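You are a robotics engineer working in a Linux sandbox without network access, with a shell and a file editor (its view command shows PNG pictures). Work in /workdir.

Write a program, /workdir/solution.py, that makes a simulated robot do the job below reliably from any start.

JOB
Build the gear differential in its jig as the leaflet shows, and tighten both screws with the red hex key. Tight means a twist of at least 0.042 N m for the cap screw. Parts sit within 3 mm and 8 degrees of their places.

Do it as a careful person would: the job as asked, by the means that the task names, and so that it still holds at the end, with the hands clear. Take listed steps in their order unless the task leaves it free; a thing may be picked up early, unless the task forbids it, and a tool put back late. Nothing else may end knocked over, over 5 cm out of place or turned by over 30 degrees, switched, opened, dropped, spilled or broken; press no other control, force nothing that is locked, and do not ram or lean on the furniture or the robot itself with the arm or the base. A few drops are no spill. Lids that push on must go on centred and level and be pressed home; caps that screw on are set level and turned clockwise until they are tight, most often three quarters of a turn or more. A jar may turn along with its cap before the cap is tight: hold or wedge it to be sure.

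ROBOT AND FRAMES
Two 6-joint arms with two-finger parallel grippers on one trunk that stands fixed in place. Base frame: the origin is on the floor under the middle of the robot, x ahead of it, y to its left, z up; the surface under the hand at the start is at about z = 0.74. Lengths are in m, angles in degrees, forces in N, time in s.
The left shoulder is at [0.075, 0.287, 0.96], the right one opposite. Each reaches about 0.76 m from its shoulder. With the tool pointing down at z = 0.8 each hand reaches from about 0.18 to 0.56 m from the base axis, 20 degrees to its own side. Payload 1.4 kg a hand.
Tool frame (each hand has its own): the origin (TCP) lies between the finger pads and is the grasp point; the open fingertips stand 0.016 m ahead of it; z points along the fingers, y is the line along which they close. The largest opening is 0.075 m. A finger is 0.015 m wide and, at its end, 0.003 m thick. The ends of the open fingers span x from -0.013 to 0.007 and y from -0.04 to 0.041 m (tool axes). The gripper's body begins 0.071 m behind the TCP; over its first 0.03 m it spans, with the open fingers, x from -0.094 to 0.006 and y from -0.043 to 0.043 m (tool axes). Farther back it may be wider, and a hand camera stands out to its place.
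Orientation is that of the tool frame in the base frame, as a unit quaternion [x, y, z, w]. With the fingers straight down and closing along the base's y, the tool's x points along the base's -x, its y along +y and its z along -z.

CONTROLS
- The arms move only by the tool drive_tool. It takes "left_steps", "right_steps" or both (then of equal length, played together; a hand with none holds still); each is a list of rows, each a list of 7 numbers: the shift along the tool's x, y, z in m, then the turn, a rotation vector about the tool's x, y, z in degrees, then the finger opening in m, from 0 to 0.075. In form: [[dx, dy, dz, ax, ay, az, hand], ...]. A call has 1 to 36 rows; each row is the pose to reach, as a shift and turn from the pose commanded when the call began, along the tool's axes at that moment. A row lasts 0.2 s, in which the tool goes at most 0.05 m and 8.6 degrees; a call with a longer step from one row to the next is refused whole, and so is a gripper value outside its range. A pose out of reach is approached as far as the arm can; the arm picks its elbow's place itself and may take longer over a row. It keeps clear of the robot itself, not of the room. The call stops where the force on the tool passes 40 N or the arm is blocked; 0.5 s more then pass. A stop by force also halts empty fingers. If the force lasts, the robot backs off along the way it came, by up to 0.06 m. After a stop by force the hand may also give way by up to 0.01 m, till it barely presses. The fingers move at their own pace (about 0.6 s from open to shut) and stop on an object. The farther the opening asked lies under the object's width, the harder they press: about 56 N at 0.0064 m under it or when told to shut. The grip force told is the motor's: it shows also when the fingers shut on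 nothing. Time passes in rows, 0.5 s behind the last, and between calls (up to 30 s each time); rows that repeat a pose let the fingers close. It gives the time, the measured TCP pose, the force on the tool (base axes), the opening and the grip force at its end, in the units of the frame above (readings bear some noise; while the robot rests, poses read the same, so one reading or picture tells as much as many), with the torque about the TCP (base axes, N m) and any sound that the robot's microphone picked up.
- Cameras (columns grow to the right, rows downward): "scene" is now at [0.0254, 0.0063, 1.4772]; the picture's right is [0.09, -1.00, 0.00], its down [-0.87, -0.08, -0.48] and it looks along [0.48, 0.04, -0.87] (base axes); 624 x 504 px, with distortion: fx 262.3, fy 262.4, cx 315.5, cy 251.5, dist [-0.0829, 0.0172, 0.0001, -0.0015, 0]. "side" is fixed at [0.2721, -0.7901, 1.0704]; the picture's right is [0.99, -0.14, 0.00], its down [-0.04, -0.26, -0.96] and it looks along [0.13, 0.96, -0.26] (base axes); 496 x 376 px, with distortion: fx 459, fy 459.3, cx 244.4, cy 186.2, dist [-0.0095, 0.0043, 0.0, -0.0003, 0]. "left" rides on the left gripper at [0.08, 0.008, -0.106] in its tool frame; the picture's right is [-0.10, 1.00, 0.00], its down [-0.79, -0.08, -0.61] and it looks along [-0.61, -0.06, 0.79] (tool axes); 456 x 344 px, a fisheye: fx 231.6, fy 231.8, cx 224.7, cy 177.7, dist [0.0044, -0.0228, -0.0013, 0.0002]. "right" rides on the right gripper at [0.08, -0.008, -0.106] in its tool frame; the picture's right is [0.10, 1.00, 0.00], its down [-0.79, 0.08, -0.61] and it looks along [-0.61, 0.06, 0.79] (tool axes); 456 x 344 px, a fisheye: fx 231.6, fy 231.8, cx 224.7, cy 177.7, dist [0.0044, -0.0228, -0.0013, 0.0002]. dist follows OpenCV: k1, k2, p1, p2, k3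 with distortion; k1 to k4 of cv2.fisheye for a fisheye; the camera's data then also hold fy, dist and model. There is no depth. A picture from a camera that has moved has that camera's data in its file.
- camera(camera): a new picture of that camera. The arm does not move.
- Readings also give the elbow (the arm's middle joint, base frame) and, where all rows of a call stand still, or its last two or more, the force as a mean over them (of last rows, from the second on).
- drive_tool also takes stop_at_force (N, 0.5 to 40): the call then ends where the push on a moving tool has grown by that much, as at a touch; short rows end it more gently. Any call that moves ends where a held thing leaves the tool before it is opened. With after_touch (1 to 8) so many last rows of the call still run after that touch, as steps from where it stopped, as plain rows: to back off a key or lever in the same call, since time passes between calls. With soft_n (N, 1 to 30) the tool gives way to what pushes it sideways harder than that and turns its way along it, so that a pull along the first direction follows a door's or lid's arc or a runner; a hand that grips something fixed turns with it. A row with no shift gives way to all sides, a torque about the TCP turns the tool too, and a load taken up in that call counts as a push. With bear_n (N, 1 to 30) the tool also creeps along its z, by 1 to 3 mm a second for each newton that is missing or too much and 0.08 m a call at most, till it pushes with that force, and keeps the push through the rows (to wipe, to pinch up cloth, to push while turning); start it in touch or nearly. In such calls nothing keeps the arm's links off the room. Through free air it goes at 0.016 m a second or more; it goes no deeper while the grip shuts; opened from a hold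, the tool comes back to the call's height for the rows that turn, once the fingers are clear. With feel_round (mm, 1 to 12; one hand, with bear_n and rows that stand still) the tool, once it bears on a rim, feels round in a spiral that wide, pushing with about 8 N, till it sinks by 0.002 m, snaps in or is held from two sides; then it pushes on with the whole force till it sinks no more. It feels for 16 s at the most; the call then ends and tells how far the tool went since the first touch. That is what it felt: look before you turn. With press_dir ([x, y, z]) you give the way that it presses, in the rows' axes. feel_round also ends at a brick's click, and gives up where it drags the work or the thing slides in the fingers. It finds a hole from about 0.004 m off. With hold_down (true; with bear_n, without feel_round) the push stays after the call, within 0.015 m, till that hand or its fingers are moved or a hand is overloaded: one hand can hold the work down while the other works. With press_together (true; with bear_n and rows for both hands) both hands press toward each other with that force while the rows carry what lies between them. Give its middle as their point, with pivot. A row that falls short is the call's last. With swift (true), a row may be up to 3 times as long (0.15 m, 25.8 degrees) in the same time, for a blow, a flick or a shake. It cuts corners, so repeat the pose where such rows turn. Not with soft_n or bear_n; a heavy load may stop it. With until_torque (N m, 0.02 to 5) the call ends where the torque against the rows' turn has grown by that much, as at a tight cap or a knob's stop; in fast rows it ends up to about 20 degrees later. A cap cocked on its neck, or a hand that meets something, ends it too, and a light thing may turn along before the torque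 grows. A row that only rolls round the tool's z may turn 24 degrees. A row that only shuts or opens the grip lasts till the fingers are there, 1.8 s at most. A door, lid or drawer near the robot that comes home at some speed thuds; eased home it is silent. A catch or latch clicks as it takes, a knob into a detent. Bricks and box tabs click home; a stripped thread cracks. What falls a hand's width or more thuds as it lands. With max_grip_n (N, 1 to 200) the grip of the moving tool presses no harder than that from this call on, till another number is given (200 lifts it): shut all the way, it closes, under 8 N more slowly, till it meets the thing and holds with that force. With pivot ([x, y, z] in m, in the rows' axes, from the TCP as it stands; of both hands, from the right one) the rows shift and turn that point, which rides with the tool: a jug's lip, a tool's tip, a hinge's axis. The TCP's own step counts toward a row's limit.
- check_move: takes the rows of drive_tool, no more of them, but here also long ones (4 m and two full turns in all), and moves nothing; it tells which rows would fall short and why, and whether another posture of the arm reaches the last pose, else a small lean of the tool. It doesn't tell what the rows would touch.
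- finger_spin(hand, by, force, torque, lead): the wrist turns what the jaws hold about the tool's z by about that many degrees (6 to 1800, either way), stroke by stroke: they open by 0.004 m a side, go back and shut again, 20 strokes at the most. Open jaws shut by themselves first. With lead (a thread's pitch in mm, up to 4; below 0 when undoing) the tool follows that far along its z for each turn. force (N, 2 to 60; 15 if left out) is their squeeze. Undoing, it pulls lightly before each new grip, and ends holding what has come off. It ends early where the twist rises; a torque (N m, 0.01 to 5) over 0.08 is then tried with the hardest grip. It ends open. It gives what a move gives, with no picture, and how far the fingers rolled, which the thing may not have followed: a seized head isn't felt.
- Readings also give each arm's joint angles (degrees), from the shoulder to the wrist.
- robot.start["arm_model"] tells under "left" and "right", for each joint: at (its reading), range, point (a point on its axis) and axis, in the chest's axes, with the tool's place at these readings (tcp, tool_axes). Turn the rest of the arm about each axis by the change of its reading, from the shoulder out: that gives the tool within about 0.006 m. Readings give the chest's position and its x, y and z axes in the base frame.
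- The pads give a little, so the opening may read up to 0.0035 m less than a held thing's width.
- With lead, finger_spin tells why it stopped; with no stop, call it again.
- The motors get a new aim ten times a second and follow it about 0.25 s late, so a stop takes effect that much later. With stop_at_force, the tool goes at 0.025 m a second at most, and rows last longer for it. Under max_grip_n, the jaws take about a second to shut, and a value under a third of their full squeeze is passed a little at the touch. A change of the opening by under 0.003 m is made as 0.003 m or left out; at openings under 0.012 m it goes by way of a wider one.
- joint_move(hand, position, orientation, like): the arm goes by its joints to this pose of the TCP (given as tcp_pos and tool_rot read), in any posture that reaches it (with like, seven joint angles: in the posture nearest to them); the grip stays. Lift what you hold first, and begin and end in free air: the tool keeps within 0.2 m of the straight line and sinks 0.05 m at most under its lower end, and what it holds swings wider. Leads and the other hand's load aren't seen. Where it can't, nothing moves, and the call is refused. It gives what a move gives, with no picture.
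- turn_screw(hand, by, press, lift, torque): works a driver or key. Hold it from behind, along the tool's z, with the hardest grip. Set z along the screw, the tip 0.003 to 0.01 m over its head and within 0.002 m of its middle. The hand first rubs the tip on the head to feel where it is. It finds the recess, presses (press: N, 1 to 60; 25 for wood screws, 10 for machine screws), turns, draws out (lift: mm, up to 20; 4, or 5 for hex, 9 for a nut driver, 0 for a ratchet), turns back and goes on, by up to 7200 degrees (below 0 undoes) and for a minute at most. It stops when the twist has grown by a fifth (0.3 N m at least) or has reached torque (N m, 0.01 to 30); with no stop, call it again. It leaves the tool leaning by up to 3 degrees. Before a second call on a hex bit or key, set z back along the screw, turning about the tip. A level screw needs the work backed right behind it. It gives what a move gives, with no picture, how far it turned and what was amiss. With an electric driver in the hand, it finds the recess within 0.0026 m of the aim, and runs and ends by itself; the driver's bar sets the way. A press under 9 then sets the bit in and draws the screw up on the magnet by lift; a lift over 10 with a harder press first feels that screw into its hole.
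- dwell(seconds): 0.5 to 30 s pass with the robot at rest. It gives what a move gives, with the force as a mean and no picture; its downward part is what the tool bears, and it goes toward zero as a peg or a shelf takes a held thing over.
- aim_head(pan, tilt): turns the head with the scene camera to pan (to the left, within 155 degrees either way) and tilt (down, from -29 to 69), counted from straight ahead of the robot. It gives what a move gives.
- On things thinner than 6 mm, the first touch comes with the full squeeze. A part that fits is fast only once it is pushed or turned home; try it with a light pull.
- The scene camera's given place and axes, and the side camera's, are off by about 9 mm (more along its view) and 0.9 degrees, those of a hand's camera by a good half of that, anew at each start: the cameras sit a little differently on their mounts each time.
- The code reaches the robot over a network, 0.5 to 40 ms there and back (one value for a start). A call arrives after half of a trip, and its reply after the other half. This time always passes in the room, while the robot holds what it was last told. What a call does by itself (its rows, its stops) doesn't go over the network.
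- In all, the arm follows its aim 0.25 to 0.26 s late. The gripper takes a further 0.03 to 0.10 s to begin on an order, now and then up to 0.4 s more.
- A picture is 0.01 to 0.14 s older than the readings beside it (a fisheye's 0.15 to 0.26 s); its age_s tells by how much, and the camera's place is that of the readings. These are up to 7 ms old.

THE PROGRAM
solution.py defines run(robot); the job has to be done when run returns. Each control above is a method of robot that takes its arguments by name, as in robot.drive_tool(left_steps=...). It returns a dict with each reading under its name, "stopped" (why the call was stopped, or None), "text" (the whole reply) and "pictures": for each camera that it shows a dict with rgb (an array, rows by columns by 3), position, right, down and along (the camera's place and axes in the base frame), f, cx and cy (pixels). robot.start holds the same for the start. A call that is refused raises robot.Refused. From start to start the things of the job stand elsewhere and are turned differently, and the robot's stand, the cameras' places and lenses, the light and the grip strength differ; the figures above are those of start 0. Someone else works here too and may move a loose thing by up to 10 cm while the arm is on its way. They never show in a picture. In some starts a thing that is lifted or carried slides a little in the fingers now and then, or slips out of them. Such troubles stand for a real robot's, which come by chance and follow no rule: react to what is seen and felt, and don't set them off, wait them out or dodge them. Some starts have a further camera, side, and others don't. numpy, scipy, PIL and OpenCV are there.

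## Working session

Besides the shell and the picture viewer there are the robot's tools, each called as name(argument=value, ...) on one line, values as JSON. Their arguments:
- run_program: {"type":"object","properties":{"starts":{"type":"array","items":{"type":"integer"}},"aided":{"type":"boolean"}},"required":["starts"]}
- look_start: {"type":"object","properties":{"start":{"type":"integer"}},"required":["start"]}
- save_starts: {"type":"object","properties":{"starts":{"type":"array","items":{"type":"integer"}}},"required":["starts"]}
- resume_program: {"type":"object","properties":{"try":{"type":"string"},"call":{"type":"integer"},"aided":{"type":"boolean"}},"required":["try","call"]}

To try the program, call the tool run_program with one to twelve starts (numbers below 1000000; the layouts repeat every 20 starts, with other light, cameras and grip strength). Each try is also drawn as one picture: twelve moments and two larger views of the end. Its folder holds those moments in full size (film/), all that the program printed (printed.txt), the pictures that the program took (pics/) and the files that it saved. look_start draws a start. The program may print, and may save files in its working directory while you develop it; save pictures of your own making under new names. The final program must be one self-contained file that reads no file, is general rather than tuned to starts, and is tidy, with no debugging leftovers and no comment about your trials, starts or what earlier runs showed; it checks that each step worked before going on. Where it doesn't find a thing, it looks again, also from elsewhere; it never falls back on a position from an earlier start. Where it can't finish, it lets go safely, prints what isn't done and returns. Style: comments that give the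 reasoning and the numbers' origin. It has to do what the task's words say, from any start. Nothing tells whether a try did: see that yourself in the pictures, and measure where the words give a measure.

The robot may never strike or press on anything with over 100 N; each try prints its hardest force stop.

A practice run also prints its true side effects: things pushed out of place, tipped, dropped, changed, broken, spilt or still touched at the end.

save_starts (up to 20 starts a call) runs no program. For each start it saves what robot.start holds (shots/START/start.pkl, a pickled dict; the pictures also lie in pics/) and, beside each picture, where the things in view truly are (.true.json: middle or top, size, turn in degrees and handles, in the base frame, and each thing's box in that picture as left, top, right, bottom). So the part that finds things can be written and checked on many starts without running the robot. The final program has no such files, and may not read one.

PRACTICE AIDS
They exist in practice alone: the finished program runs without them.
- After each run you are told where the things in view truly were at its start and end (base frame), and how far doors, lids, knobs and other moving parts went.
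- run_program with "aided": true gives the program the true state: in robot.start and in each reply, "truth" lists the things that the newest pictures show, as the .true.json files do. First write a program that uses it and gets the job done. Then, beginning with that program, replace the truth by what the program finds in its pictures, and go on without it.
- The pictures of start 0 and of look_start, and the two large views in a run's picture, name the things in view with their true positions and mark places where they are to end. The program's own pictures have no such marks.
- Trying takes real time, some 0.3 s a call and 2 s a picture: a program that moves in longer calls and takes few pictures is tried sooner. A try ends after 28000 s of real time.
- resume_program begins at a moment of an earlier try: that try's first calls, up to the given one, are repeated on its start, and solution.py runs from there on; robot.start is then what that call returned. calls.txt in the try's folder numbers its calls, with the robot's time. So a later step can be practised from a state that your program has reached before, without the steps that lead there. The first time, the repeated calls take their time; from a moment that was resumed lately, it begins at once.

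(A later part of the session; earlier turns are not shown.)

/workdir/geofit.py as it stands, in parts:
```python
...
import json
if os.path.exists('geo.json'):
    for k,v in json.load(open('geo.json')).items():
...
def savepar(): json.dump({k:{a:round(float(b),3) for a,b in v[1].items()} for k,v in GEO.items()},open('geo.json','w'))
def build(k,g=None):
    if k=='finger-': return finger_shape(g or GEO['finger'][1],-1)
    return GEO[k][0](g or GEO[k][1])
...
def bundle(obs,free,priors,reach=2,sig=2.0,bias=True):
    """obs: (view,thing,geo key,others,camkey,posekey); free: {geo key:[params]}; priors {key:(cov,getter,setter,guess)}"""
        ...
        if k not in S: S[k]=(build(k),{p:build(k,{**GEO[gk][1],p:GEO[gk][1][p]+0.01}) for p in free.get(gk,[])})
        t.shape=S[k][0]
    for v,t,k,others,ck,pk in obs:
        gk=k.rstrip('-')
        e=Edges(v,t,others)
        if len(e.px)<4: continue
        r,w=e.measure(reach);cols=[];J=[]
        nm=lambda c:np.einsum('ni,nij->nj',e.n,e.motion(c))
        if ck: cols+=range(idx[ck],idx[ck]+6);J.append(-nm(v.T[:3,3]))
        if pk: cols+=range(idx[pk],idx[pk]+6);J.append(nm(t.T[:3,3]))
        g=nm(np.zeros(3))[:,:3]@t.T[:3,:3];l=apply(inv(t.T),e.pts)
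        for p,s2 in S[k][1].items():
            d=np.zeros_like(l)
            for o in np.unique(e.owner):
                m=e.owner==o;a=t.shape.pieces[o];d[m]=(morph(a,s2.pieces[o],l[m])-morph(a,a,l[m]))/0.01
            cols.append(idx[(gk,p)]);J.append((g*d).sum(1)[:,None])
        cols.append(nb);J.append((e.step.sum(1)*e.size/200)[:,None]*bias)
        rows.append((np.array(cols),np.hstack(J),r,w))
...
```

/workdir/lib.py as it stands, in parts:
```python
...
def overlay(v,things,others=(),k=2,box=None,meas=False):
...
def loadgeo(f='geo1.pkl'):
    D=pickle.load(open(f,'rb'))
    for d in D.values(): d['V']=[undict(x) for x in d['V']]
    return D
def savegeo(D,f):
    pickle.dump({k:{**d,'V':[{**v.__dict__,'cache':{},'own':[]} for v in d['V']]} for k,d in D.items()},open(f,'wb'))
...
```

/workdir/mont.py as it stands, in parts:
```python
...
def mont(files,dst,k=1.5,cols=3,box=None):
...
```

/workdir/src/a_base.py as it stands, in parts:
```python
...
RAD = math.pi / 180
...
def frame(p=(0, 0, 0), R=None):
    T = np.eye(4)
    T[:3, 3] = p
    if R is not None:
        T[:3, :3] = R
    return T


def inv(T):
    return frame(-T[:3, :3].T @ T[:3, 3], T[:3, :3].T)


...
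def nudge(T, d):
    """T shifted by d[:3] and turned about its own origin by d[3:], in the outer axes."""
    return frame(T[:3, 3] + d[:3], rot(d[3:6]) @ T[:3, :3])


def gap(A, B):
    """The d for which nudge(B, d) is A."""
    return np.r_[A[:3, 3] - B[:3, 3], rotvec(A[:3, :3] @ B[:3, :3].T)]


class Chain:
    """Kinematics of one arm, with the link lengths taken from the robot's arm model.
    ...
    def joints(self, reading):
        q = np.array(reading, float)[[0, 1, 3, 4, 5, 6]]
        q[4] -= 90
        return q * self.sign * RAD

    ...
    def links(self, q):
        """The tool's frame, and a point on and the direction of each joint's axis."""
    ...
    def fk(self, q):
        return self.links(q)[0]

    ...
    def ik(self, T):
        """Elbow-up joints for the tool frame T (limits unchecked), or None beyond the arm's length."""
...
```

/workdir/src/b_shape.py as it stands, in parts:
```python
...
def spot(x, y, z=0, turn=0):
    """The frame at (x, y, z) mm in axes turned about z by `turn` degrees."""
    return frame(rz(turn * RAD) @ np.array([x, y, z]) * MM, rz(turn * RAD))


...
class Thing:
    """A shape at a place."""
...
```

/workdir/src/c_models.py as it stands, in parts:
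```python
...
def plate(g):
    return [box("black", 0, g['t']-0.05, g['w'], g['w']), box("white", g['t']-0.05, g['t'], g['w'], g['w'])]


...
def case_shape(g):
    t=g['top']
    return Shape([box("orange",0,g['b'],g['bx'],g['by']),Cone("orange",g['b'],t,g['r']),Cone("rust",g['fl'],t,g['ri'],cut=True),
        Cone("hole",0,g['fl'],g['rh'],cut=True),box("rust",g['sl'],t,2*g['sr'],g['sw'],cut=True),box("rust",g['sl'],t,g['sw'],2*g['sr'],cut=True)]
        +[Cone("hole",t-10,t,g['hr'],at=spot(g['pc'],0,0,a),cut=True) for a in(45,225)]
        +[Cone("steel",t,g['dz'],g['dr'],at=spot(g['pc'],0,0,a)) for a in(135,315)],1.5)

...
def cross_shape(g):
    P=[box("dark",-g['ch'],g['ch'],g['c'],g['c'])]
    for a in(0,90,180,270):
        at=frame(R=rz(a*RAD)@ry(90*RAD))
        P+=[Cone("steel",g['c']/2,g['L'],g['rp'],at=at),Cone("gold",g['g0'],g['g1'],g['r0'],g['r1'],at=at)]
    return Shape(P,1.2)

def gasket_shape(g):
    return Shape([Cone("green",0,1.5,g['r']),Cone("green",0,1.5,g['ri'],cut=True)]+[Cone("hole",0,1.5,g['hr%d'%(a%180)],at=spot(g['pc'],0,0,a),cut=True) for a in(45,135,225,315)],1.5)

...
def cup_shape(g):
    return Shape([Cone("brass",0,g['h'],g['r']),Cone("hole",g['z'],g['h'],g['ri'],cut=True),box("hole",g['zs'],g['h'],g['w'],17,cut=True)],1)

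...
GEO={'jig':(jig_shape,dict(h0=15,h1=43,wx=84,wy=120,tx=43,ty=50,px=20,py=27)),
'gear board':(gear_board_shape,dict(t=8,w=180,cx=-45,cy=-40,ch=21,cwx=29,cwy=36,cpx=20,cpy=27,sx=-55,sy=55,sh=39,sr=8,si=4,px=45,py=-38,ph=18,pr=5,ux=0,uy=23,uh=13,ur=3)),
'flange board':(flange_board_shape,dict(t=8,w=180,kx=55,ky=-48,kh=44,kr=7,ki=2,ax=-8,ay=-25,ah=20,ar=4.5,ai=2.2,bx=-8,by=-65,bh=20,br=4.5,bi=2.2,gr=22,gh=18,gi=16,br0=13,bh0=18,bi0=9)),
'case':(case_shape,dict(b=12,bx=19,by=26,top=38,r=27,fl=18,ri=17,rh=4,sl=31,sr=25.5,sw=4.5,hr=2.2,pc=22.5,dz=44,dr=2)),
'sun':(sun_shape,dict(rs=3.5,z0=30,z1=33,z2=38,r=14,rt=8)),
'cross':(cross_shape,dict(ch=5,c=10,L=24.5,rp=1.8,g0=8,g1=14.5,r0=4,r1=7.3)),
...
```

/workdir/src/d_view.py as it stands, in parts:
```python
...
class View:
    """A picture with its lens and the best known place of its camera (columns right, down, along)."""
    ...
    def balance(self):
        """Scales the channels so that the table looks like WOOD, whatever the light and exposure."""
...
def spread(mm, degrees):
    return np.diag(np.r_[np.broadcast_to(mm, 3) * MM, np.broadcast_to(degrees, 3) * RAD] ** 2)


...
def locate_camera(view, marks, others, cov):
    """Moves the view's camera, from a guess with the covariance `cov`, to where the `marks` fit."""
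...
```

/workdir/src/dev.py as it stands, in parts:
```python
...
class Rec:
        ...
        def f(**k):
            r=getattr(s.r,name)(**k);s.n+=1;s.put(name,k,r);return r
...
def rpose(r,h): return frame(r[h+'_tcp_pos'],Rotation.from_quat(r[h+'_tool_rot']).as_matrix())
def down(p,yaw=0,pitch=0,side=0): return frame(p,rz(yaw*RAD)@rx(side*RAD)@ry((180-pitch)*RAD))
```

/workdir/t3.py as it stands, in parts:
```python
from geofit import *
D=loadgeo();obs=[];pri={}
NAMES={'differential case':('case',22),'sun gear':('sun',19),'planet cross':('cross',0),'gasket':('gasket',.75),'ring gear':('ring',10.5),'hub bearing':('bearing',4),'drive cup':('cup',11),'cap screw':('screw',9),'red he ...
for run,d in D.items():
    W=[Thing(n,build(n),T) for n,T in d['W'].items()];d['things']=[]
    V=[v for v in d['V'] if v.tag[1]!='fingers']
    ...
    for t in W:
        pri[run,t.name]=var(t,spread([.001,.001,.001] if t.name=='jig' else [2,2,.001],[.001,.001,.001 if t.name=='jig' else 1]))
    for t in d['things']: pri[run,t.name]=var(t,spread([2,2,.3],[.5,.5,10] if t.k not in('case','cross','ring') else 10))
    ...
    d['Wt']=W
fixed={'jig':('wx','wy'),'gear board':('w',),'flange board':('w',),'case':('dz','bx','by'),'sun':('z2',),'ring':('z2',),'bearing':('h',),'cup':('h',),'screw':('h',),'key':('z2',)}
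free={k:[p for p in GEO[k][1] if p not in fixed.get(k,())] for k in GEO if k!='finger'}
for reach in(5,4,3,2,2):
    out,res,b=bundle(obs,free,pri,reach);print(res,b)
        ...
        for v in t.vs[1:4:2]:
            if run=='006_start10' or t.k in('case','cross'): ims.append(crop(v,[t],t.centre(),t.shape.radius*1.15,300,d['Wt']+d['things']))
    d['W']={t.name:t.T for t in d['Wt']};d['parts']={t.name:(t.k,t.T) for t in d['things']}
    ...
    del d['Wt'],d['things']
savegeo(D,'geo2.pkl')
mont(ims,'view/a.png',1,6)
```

View /workdir/view/a.png

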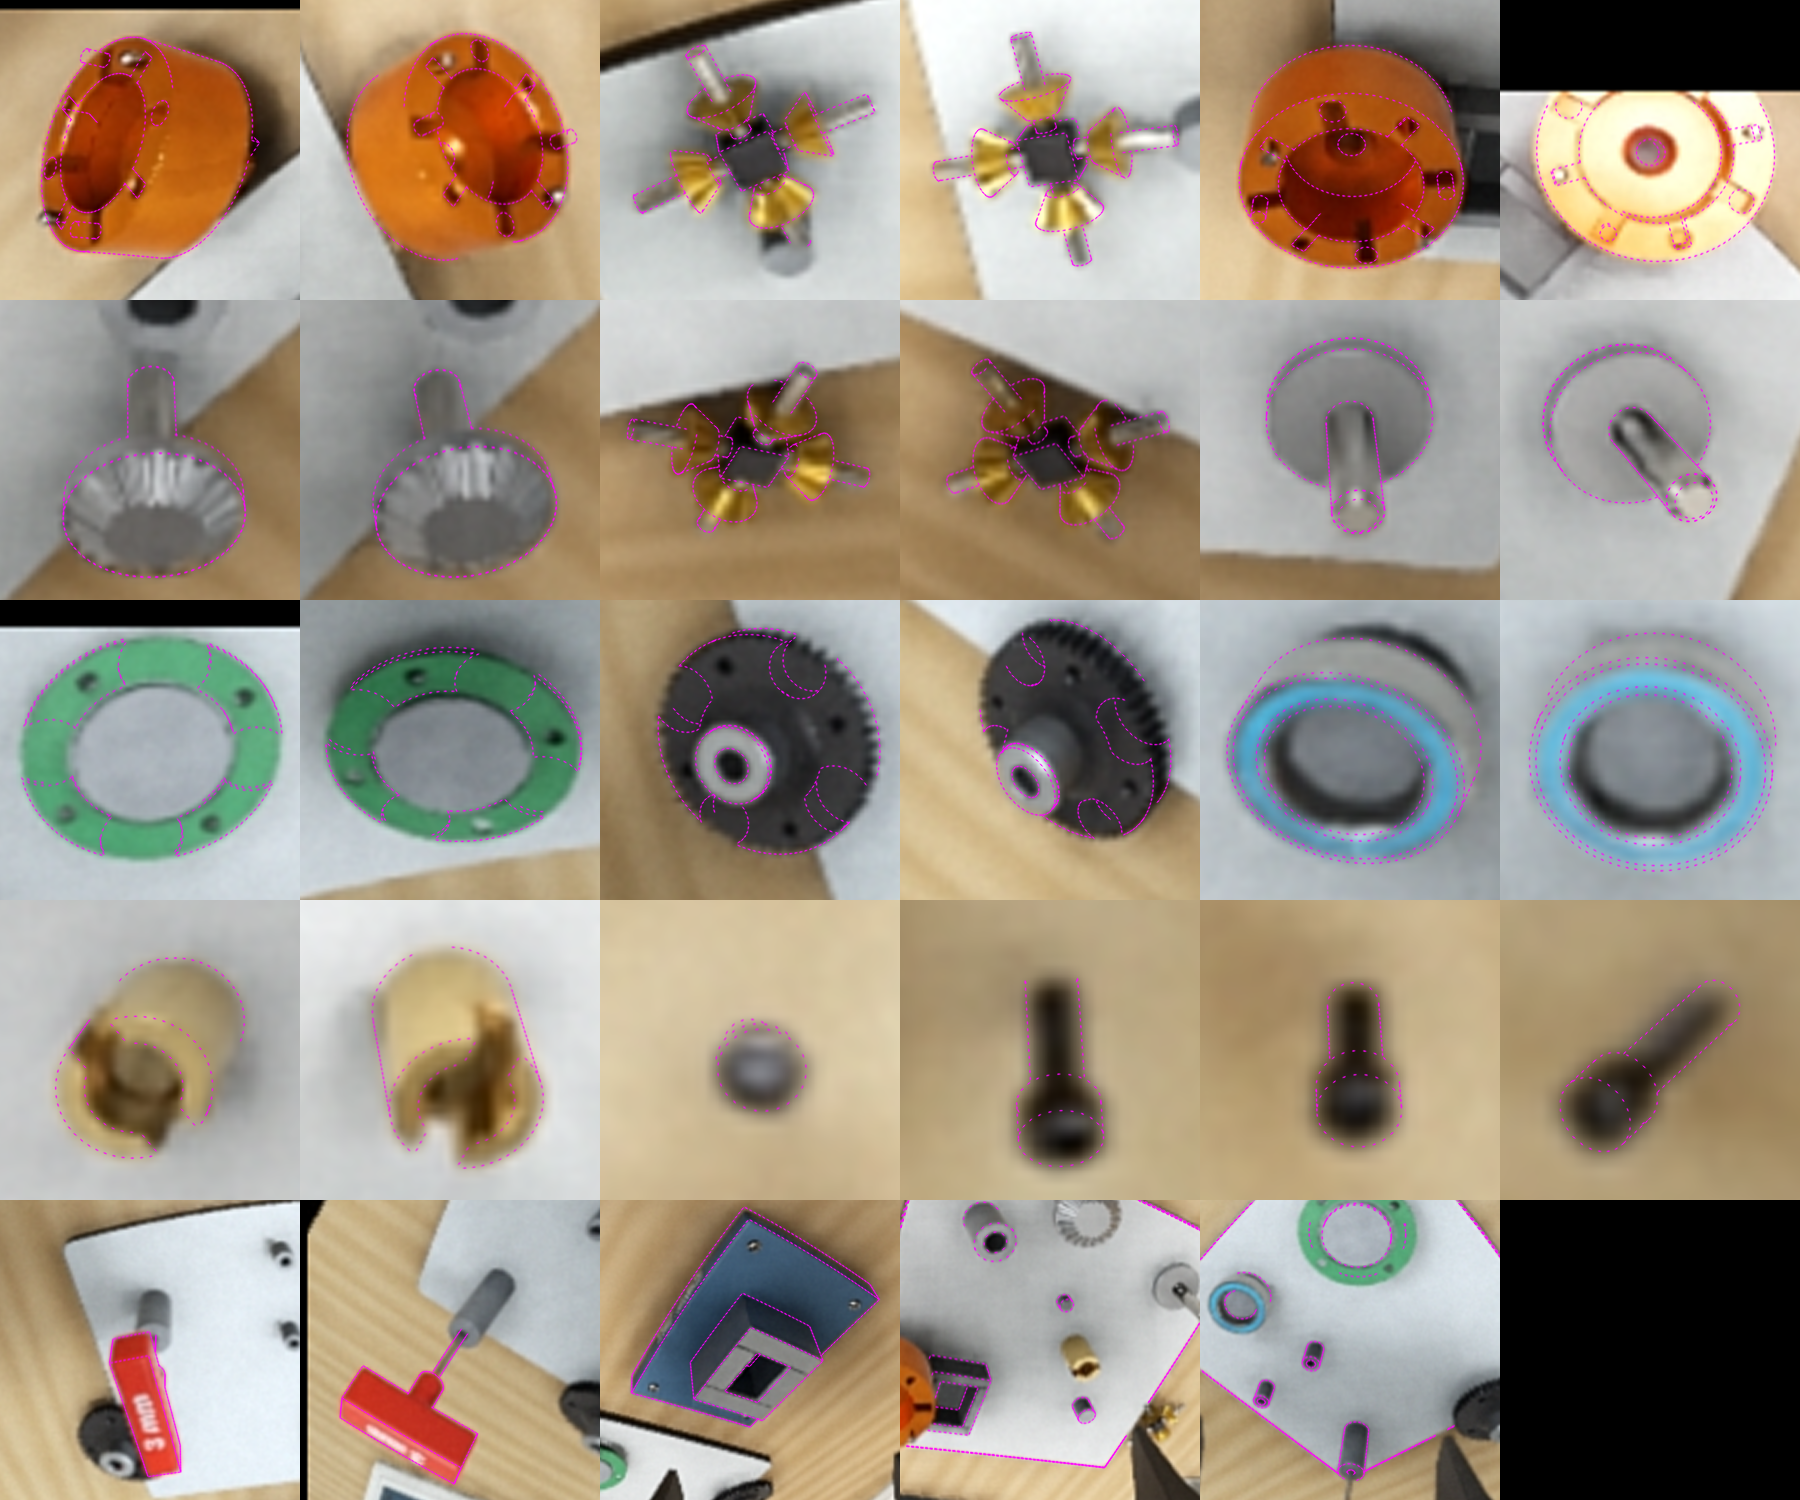

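```bash
cd /workdir; python3 - <<'E'
import re,json
s=open('src/c_models.py').read()
s=s.replace("""box("rust",g['sl'],t,2*g['sr'],g['sw'],cut=True),box("rust",g['sl'],t,g['sw'],2*g['sr'],cut=True)]""","""box("rust",g['sl'],t,2*g['sr'],g['sw'],at=spot(0,0,0,45),cut=True),box("rust",g['sl'],t,g['sw'],2*g['sr'],at=spot(0,0,0,45),cut=True)]""")
s=s.replace("for a in(45,225)","for a in(0,180)").replace("for a in(135,315)","for a in(90,270)").replace("for a in(45,135,225,315)","for a in(0,90,180,270)").replace("hr45","hr0").replace("hr135","hr90")
s=s.replace("g['w'],17,cut","17,g['w'],cut")
s=s.replace("""box("black", 0, g['t']-0.05, g['w'], g['w'])""","""box("black", 0, g['t']-0.05, g['w'], g['w'])""")
open('src/c_models.py','w').write(s)
g=json.load(open('geo.json'))
for k in('gasket','ring'): del g[k]
g['case'].update(hr=2.2,pc=22.5,sl=31,sr=25,bx=20,by=28,b=15,rh=4.4)
json.dump(g,open('geo.json','w'))
s=open('t3.py').read()
s=s.replace("loadgeo()","loadgeo('geo2.pkl')").replace("savegeo(D,'geo2.pkl')","savegeo(D,'geo3.pkl')").replace("'jig':('wx','wy'),'gear board':('w',),'flange board':('w',),","")
s=s.replace("[.001,.001,.001] if t.name=='jig' else [2,2,.001]","[.001,.001,.001] if t.name=='jig' or (run=='006_start7' and t.name=='gear board') else [2,2,.001]")
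s=s.replace("    W=[Thing(n,build(n),T) for","    if run=='006_start7': d['W']['gear board']=frame([.355,.23,TABLE])\n    W=[Thing(n,build(n),T) for")
s=s.replace("in(5,4,3,2,2)","in(3,2,2,2,2)").replace("if run=='006_start10' or t.k in('case','cross')","if t.k in('case','gasket','ring')")
open('t3.py','w').write(s)
E
time python3 t3.py | grep -v -e screw -e bearing -e sun | cut -c1-420
cat > t4.py <<'E'
from geofit import *
D=loadgeo();obs=[];pri={}
TOOL=down([0,0,1.0])
def eye_nom(v,r,h): return inv(rpose(r,h))@v.told
groups=[]
for run,d in D.items():
    for h in('left','right'): groups.append([(v,v.r[h+'_opening']) for v in d['V'] if v.tag==(h,'fingers')]+[(v,v.r[h+'_opening']) for v in d['V'] if v.hand==h][8:20:3]);groups[-1]=(h,groups[-1])
for s in range(20):
    st=pickle.load(open(f'shots/{s}/start.pkl','rb'))
    for h in('left','right'):
        v=View(st['pictures'][h]);v.r=st;v.balance();groups.append((h,[(v,st[h+'_opening'])]))
nom={h:nudge(eye_nom(g[0][0],g[0][0].r,h),np.mean([gap(eye_nom(gg[0][0],gg[0][0].r,h),eye_nom(g[0][0],g[0][0].r,h)) for hh,gg in groups if hh==h],0)) for h,g in groups[:2]}
print(nom)
class G:
    def __init__(s,vs,T): s.vs=vs;s.set(T)
    def set(s,T):
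        s.T=T
        for v in s.vs: v.T=T
GS=[]
for j,(h,g) in enumerate(groups):
    gg=G([v for v,_ in g],TOOL@nom[h]);GS.append(gg)
    F=lambda op:[Thing('f+',build('finger'),TOOL@frame([0,op/2,0])),Thing('f-',build('finger-'),TOOL@frame([0,-op/2,0]))]
    for v,op in g:
        v.free[:]=1;v.free[245:]=0;f=F(op);v.f2=f
        obs+=[(v,f[0],'finger',f,j,None),(v,f[1],'finger-',f,j,None)]
    v,op=g[-1];a,_=locate_camera(v,v.f2,v.f2,spread(6,.6));gg.set(v.T)
    pri[j]=(spread(6,.4),(lambda gg=gg:gg.T),gg.set,TOOL@nom[h])
free={'finger':[p for p in GEO['finger'][1] if p not in('z0','i0','z3')]}
for reach in(6,5,4,3,2,2,2,2):
    out,res,b=bundle(obs,free,pri,reach,sig=1.5,bias=False);print(res,b)
print(out);savepar()
E=np.array([gap(inv(nom[h])@inv(TOOL)@gg.T,np.eye(4))*[1e3,1e3,1e3,57.3,57.3,57.3] for (h,g),gg in zip(groups,GS)])
print(E[:4]);print(E.mean(0),E.std(0))
mont([overlay(v,v.f2,k=2.5,box=(70,130,390,260)) for v,_ in groups[2][1][:4]+groups[3][1][3:5]],'view/b.png',1,2)
E
python3 t4.py
```

```text
006_start7 case 0.69 90 [-1.116  1.254  0.094]
006_start7 cross 0.67 0 [ 0.714  0.927 -0.065]
006_start7 gasket 0.78 0 [-0.562 -1.168 -0.28 ]
006_start7 ring 0.77 0 [ 0.493 -1.897  0.805]
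006_start7 cup 0.68 0 [ 0.292  1.115 -0.593]
006_start7 key 0.87 0 [ 0.608 -2.181 -0.459]
006_start10 case 0.55 90 [-0.605  0.789  0.205]
006_start10 cross 0.5 0 [ 0.54   0.725 -0.126]
006_start10 gasket 0.77 0 [-0.697 -1.086 -0.771]
006_start10 ring 0.79 0 [ 0.684 -0.368  0.061]
006_start10 cup 0.69 0 [ 0.085  1.318 -0.546]
006_start10 key 0.71 0 [ 1.169 -1.651 -0.544]
0.16283617876945672 -0.07617787596935278
0.15587018685612997 -0.0780866094145355
0.15663198520869137 -0.07880326747040876
0.15654611477621175 -0.07852925087343338
0.15619655807092758 -0.07824137544220375
jig h0=15.21(0.04) h1=42.68(0.04) wx=83.01(0.03) wy=118.80(0.04) tx=42.89(0.04) ty=50.64(0.04) px=20.16(0.07) py=28.25(0.07)
gear board t=7.74(0.04) w=179.19(0.04) cx=-42.23(0.03) cy=-42.09(0.03) ch=22.85(0.06) cwx=31.27(0.06) cwy=39.40(0.06) cpx=20.41(0.09) cpy=28.72(0.12) sx=-55.29(0.04) sy=55.03(0.05) sh=38.58(0.09) sr=8.41(0.03) si=4.50(0.05) px=41.98(0.05) py=-38.12(0.04) ph=19.36(0.09) pr=5.47(0.03) ux=-0.03(0.06) uy=25.02(0.06) uh=13.02(0.14) ur=3.64(0.04)
flange board t=7.80(0.04) w=178.73(0.06) kx=54.78(0.06) ky=-47.98(0.04) kh=43.39(0.10) kr=7.91(0.03) ki=2.24(0.12) ax=-8.16(0.05) ay=-21.99(0.05) ah=22.55(0.12) ar=4.76(0.04) ai=2.39(0.05) bx=-8.20(0.06) by=-65.95(0.06) bh=22.69(0.15) br=4.73(0.04) bi=2.37(0.07) gr=21.44(0.11) gh=19.34(0.09) gi=15.64(0.04) br0=13.42(0.08) bh0=19.05(0.17) bi0=8.58(0.07)
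case b=15.61(0.17) top=38.27(0.13) r=26.97(0.03) fl=19.47(0.17) ri=17.46(0.03) rh=3.36(0.17) sl=29.54(0.32) sr=25.44(0.09) sw=5.16(0.07) hr=2.38(0.06) pc=22.35(0.06) dr=1.74(0.07)
cross ch=3.60(0.08) c=9.93(0.06) L=24.47(0.06) rp=1.96(0.03) g0=8.27(0.08) g1=13.86(0.03) r0=3.12(0.10) r1=6.86(0.04)
gasket r=27.09(0.02) ri=17.26(0.06) pc=22.40(0.08) hr0=2.01(0.06) hr90=1.98(0.06)
ring t=7.19(0.06) r=28.78(0.03) z1=9.93(0.10) r1=17.00(2.00) r2=12.00(2.00) rh=9.70(0.03) ri=4.39(0.04) pc=22.48(0.06) hr0=2.04(0.06) hr90=2.12(0.06)
cup r=7.95(0.02) z=8.67(0.95) ri=4.98(0.03) zs=17.91(0.93) w=4.87(0.11)
key z0=64.97(0.10) z1=78.43(0.06) rs=1.76(0.04) rn=5.76(0.04) wx=12.84(0.06) wy=53.88(0.07)
{'left': array([[-0.097, -0.787, -0.609,  0.079],
       [ 0.995, -0.077, -0.06 ,  0.008],
       [-0.   , -0.612,  0.791, -0.106],
       [ 0.   ,  0.   ,  0.   ,  1.   ]]), 'right': array([[ 0.097, -0.787, -0.609,  0.08 ],
       [ 0.995,  0.077,  0.06 , -0.008],
       [-0.   , -0.612,  0.791, -0.106],
       [ 0.   ,  0.   ,  0.   ,  1.   ]])}
0.15805933538547393 0.0
0.15519352815540016 0.0
0.1454434582805003 0.0
0.14616725638476824 0.0
0.14521484480769858 0.0
0.14957102581064693 0.0
0.14809414509579039 0.0
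0.1476784725578539 0.0
{'finger': 'z1=-10.24(0.13) z2=-48.12(0.14) f0=1.28(0.06) f1=0.95(0.08) f2=1.28(0.10) f3=-3.60(0.19) b0=-10.75(0.10) b1=-33.98(0.18) b2=-65.61(1.12) b3=-75.00(1.50) i1=0.79(0.03) i2=3.29(0.25) i3=3.86(0.08) o0=2.68(0.03) o1=7.60(0.05) o2=22.96(0.08) o3=26.90(0.14)'}
[[ 0.     0.     0.     0.    -0.     0.   ]
 [ 2.556  2.267  7.404 -0.026  0.242  0.54 ]
 [-3.151  0.587  2.871 -0.38  -0.178 -0.251]
 [ 7.932  1.298 11.736  0.387  0.381 -0.343]]
[0.404 2.517 3.646 0.062 0.102 0.083] [3.766 2.5   5.962 0.254 0.194 0.314]
real	0m56.736s
user	0m58.183s
sys	0m0.889s
```

View /workdir/view/a.png

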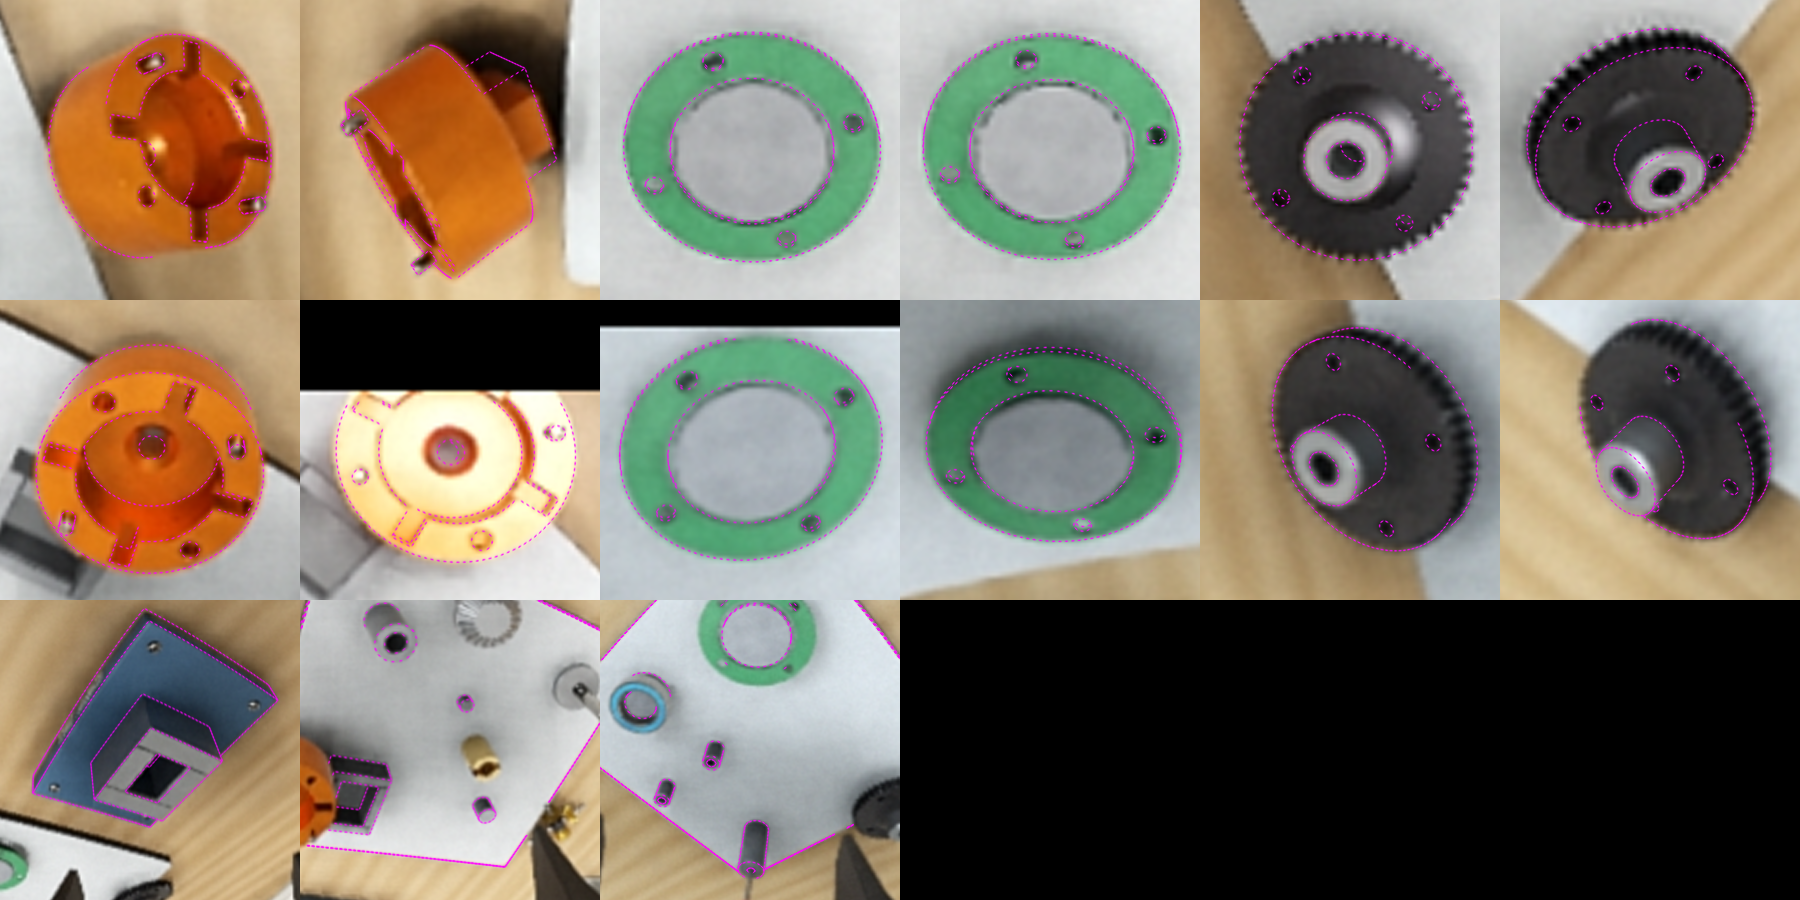

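View /workdir/view/b.png

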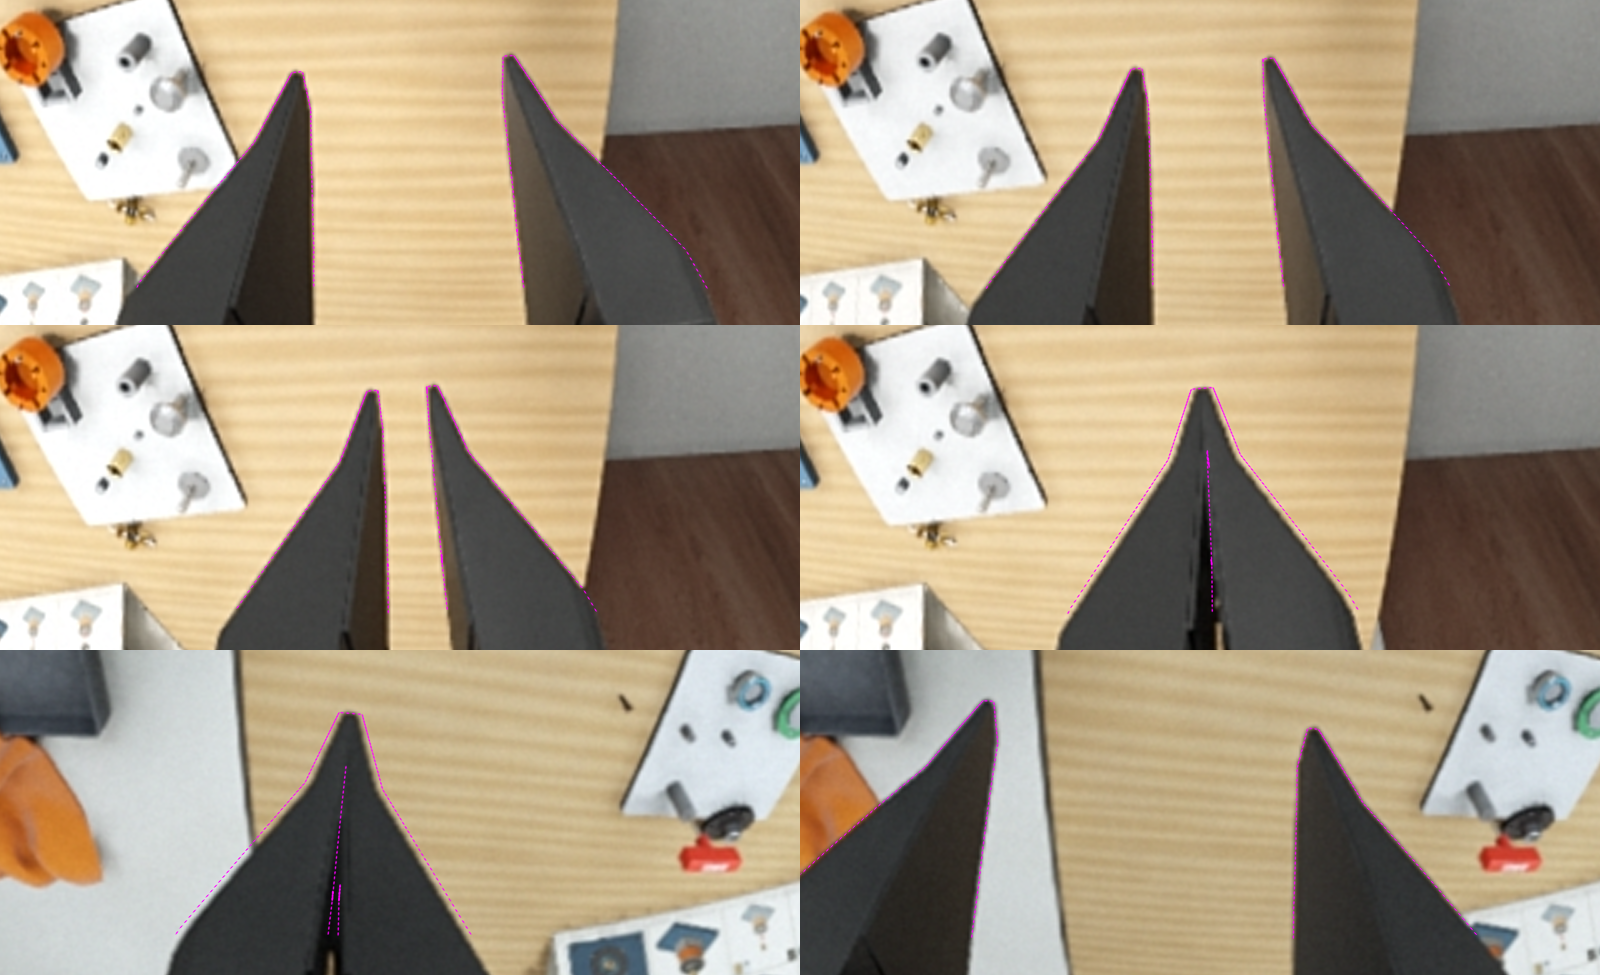

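```bash
cd /workdir; sed -i 's/if ck: cols/if ck is not None: cols/; s/if pk: cols/if pk is not None: cols/' geofit.py
sed -i 's/if v.tag==(h,.fingers.)\]/if v.tag==(h,"fingers") and v.r[h+"_opening"]>0.005]/; s/in(6,5,4,3,2,2,2,2)/in(6,5,4,3,2,2,2,2,2,2,2,2)/; s/sig=1.5/sig=3/; s/;print(res,b)//' t4.py
python3 - <<'E'
import json
g=json.load(open('/workdir/geo.json'))
for k in g['finger']:
    if k[0] in 'fb': g['finger'][k]+=4
g['finger']['f3']=g['finger']['f2'];g['finger']['b3']=-75
json.dump(g,open('/workdir/geo.json','w'))
E
sed -i "s/if p not in('z0','i0','z3')/if p not in('z0','i0','z3','b3','f3')/" t4.py; python3 t4.py | tail -7
cat > t5.py <<'E'
from geofit import *
from scipy.optimize import least_squares
D=loadgeo('geo3.pkl')
for run,d in D.items():
  for h in('left','right'):
    V=[v for v in d['V'] if v.hand==h and v.tag[1]!='fingers'];C=Chain(d['st'],h)
    E0=inv(rpose(V[0].r,h))@V[0].told
    E0=nudge(E0,np.mean([gap(inv(rpose(v.r,h))@v.told,E0) for v in V],0))
    Q=np.array([C.ik(v.told@inv(E0)) for v in V]);Qr=np.array([C.joints(v.r[h+'_joint angles']) for v in V])
    if run=='006_start7': print(E0.round(4),'q mismatch',((Q-Qr)/RAD).std(0),((Q-Qr)/RAD).mean(0))
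    def pred(x,q,mode):
        T,p,a=C.links(q)
        dq=x[:6].copy()
        if mode>=1:
            dq[1]+=x[18]*math.sin(q[1])+x[19]*math.sin(q[1]+q[2]-C.crank);dq[2]+=x[20]*math.sin(q[1]+q[2]-C.crank);dq[3]+=x[21]*math.sin(q[1:4].sum());dq[4]+=x[22]*math.sin(q[4])
        if mode>=2: dq+=x[23:29]*(q-Q.mean(0))
        T=C.fk(q+dq)
        return frame(C.base)@nudge(np.eye(4),x[6:12])@frame(-C.base)@T@nudge(E0,x[12:18])
    for mode in(0,1,2):
        sg=np.r_[[.04]*6,[.01]*3,[.005]*3,[.007]*3,[.007]*3,[.05]*5,[.03]*6]
        f=lambda x:np.r_[np.concatenate([gap(v.T,pred(x,q,mode))/([.001]*3+[.004]*3) for v,q in zip(V,Q)]),x/sg]
        s=least_squares(f,np.zeros(29),loss='soft_l1');x=s.x
        R=np.array([gap(v.T,pred(x,q,mode)) for v,q in zip(V,Q)])*[1e3,1e3,1e3,57.3,57.3,57.3]
        print(run,h,mode,'rms',R.std(0).round(2))
        if mode!=0: print('   dq',(x[:6]/RAD).round(1),'base',(x[6:9]*1e3).round(1),(x[9:12]/RAD).round(1),'eye',(x[12:15]*1e3).round(1),(x[15:18]/RAD).round(1),'sag',(x[18:23]/RAD).round(1),'gain',x[23:].round(3) if mode==2 else '')
E
python3 t5.py
```

```text
       [ 0.   ,  0.   ,  0.   ,  1.   ]])}
{'finger': 'z1=-10.35(0.13) z2=-48.28(0.14) f0=9.62(0.19) f1=9.36(0.20) f2=9.73(0.20) b0=-2.38(0.21) b1=-25.63(0.25) b2=-59.16(1.41) i1=0.79(0.03) i2=3.65(0.29) i3=3.83(0.07) o0=2.68(0.03) o1=7.60(0.05) o2=22.97(0.08) o3=26.56(0.13)'}
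[[ -1.903  -4.833 -10.444  -0.306   0.42    0.574]
 [  3.397  -4.402   2.268  -0.074   0.232   0.539]
 [ -3.983  -6.058  -2.248  -0.411  -0.171  -0.251]
 [  8.739  -5.391   6.606   0.328   0.383  -0.348]]
[ 0.384 -4.092 -1.595  0.022  0.11   0.097] [3.695 2.477 6.084 0.258 0.205 0.323]
[[-0.099 -0.785 -0.612  0.079]
 [ 0.995 -0.077 -0.061  0.008]
 [ 0.001 -0.615  0.788 -0.105]
 [ 0.     0.     0.     1.   ]] q mismatch [0.052 0.063 0.087 0.149 0.144 0.074] [ 0.035  0.004  0.037 -0.24  -0.034  0.028]
006_start7 left 0 rms [0.8  0.72 2.01 0.29 0.44 0.17]
006_start7 left 1 rms [0.86 0.72 1.88 0.27 0.31 0.16]
   dq [-0.1 -1.2 -2.1  0.9 -0.2  1.4] base [ 5.1 -2.2 16.1] [ 0.4 -1.1 -0. ] eye [ 7.1 -0.9 -6.6] [-0.6 -0.6  0. ] sag [-2.1  2.1  2.6 -0.  -0.5] gain 
006_start7 left 2 rms [0.74 0.73 1.82 0.25 0.29 0.16]
   dq [-0.1 -0.9 -3.1  0.4 -0.2  1.4] base [ 4.7 -2.  18.8] [ 0.4 -1.1 -0. ] eye [ 7.3 -0.9 -6.2] [-0.7 -0.6  0. ] sag [ 0.6  1.1  3.9  1.4 -0.4] gain [-0.001 -0.037  0.01   0.024 -0.003 -0.001]
[[ 0.096 -0.785 -0.612  0.079]
 [ 0.995  0.076  0.06  -0.008]
 [-0.001 -0.615  0.788 -0.105]
 [ 0.     0.     0.     1.   ]] q mismatch [0.049 0.057 0.086 0.098 0.161 0.068] [-0.01  -0.034  0.057 -0.249 -0.002 -0.002]
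006_start7 right 0 rms [0.87 0.82 3.65 0.38 0.58 0.18]
006_start7 right 1 rms [0.82 0.83 3.44 0.35 0.54 0.18]
   dq [ 0.7 -2.1 -3.   0.2  2.8  0.4] base [-3.7  3.6 12.7] [ 0.1 -0.5  0. ] eye [-0.8  2.9  3.1] [-0.6 -0.1 -0. ] sag [-0.7  1.7  2.5  0.  -0.4] gain 
006_start7 right 2 rms [0.79 0.82 3.46 0.35 0.53 0.17]
   dq [ 0.7 -2.  -2.6 -0.   2.8  0.4] base [-4.5  3.2 13.6] [ 0.1 -0.5  0. ] eye [-0.7  2.9  3. ] [-0.6 -0.1 -0. ] sag [-0.4  1.8  1.9  0.4 -0.1] gain [-0.005 -0.007  0.001  0.008 -0.004 -0.001]
006_start10 left 0 rms [1.35 0.86 3.04 0.24 0.55 0.18]
006_start10 left 1 rms [1.36 0.85 2.97 0.22 0.52 0.18]
   dq [-0.3 -1.8 -1.7  4.4 -0.   0.8] base [16.7  0.2 15.3] [ 0.3 -0.  -0. ] eye [ 3.4 -2.8  1.1] [ 0.3 -0.4  0. ] sag [-1.5  0.9  1.5  0.1 -0.3] gain 
006_start10 left 2 rms [1.36 0.84 2.98 0.22 0.52 0.16]
   dq [-0.3 -1.4 -1.   3.7 -0.   0.8] base [17.1  0.1 17.7] [ 0.3 -0.  -0. ] eye [ 3.5 -2.8  1.1] [ 0.3 -0.4  0. ] sag [-1.6  0.6  1.2  0.8 -0.1] gain [ 0.001 -0.003 -0.002  0.011 -0.003 -0.001]
006_start10 right 0 rms [1.4  1.15 3.97 0.45 0.73 0.19]
006_start10 right 1 rms [1.18 0.93 3.36 0.36 0.55 0.19]
   dq [-0.6 -7.5 -2.4  1.3 -2.  -0.3] base [-0.2 -1.   8.1] [-0.  -0.3 -0. ] eye [-2.3  9.5  6.3] [-0.   0.2 -0.1] sag [ 0.9  6.   1.2  2.  -0.3] gain 
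006_start10 right 2 rms [1.11 0.99 3.31 0.35 0.55 0.19]
   dq [-0.6 -5.3 -1.   0.  -2.  -0.4] base [ 0.1 -0.6 13. ] [-0.  -0.3 -0. ] eye [-2.3  9.4  5.6] [-0.   0.2 -0.1] sag [-1.   4.8  0.6  2.  -0.1] gain [-0.     0.015 -0.013  0.001 -0.002 -0.002]
```

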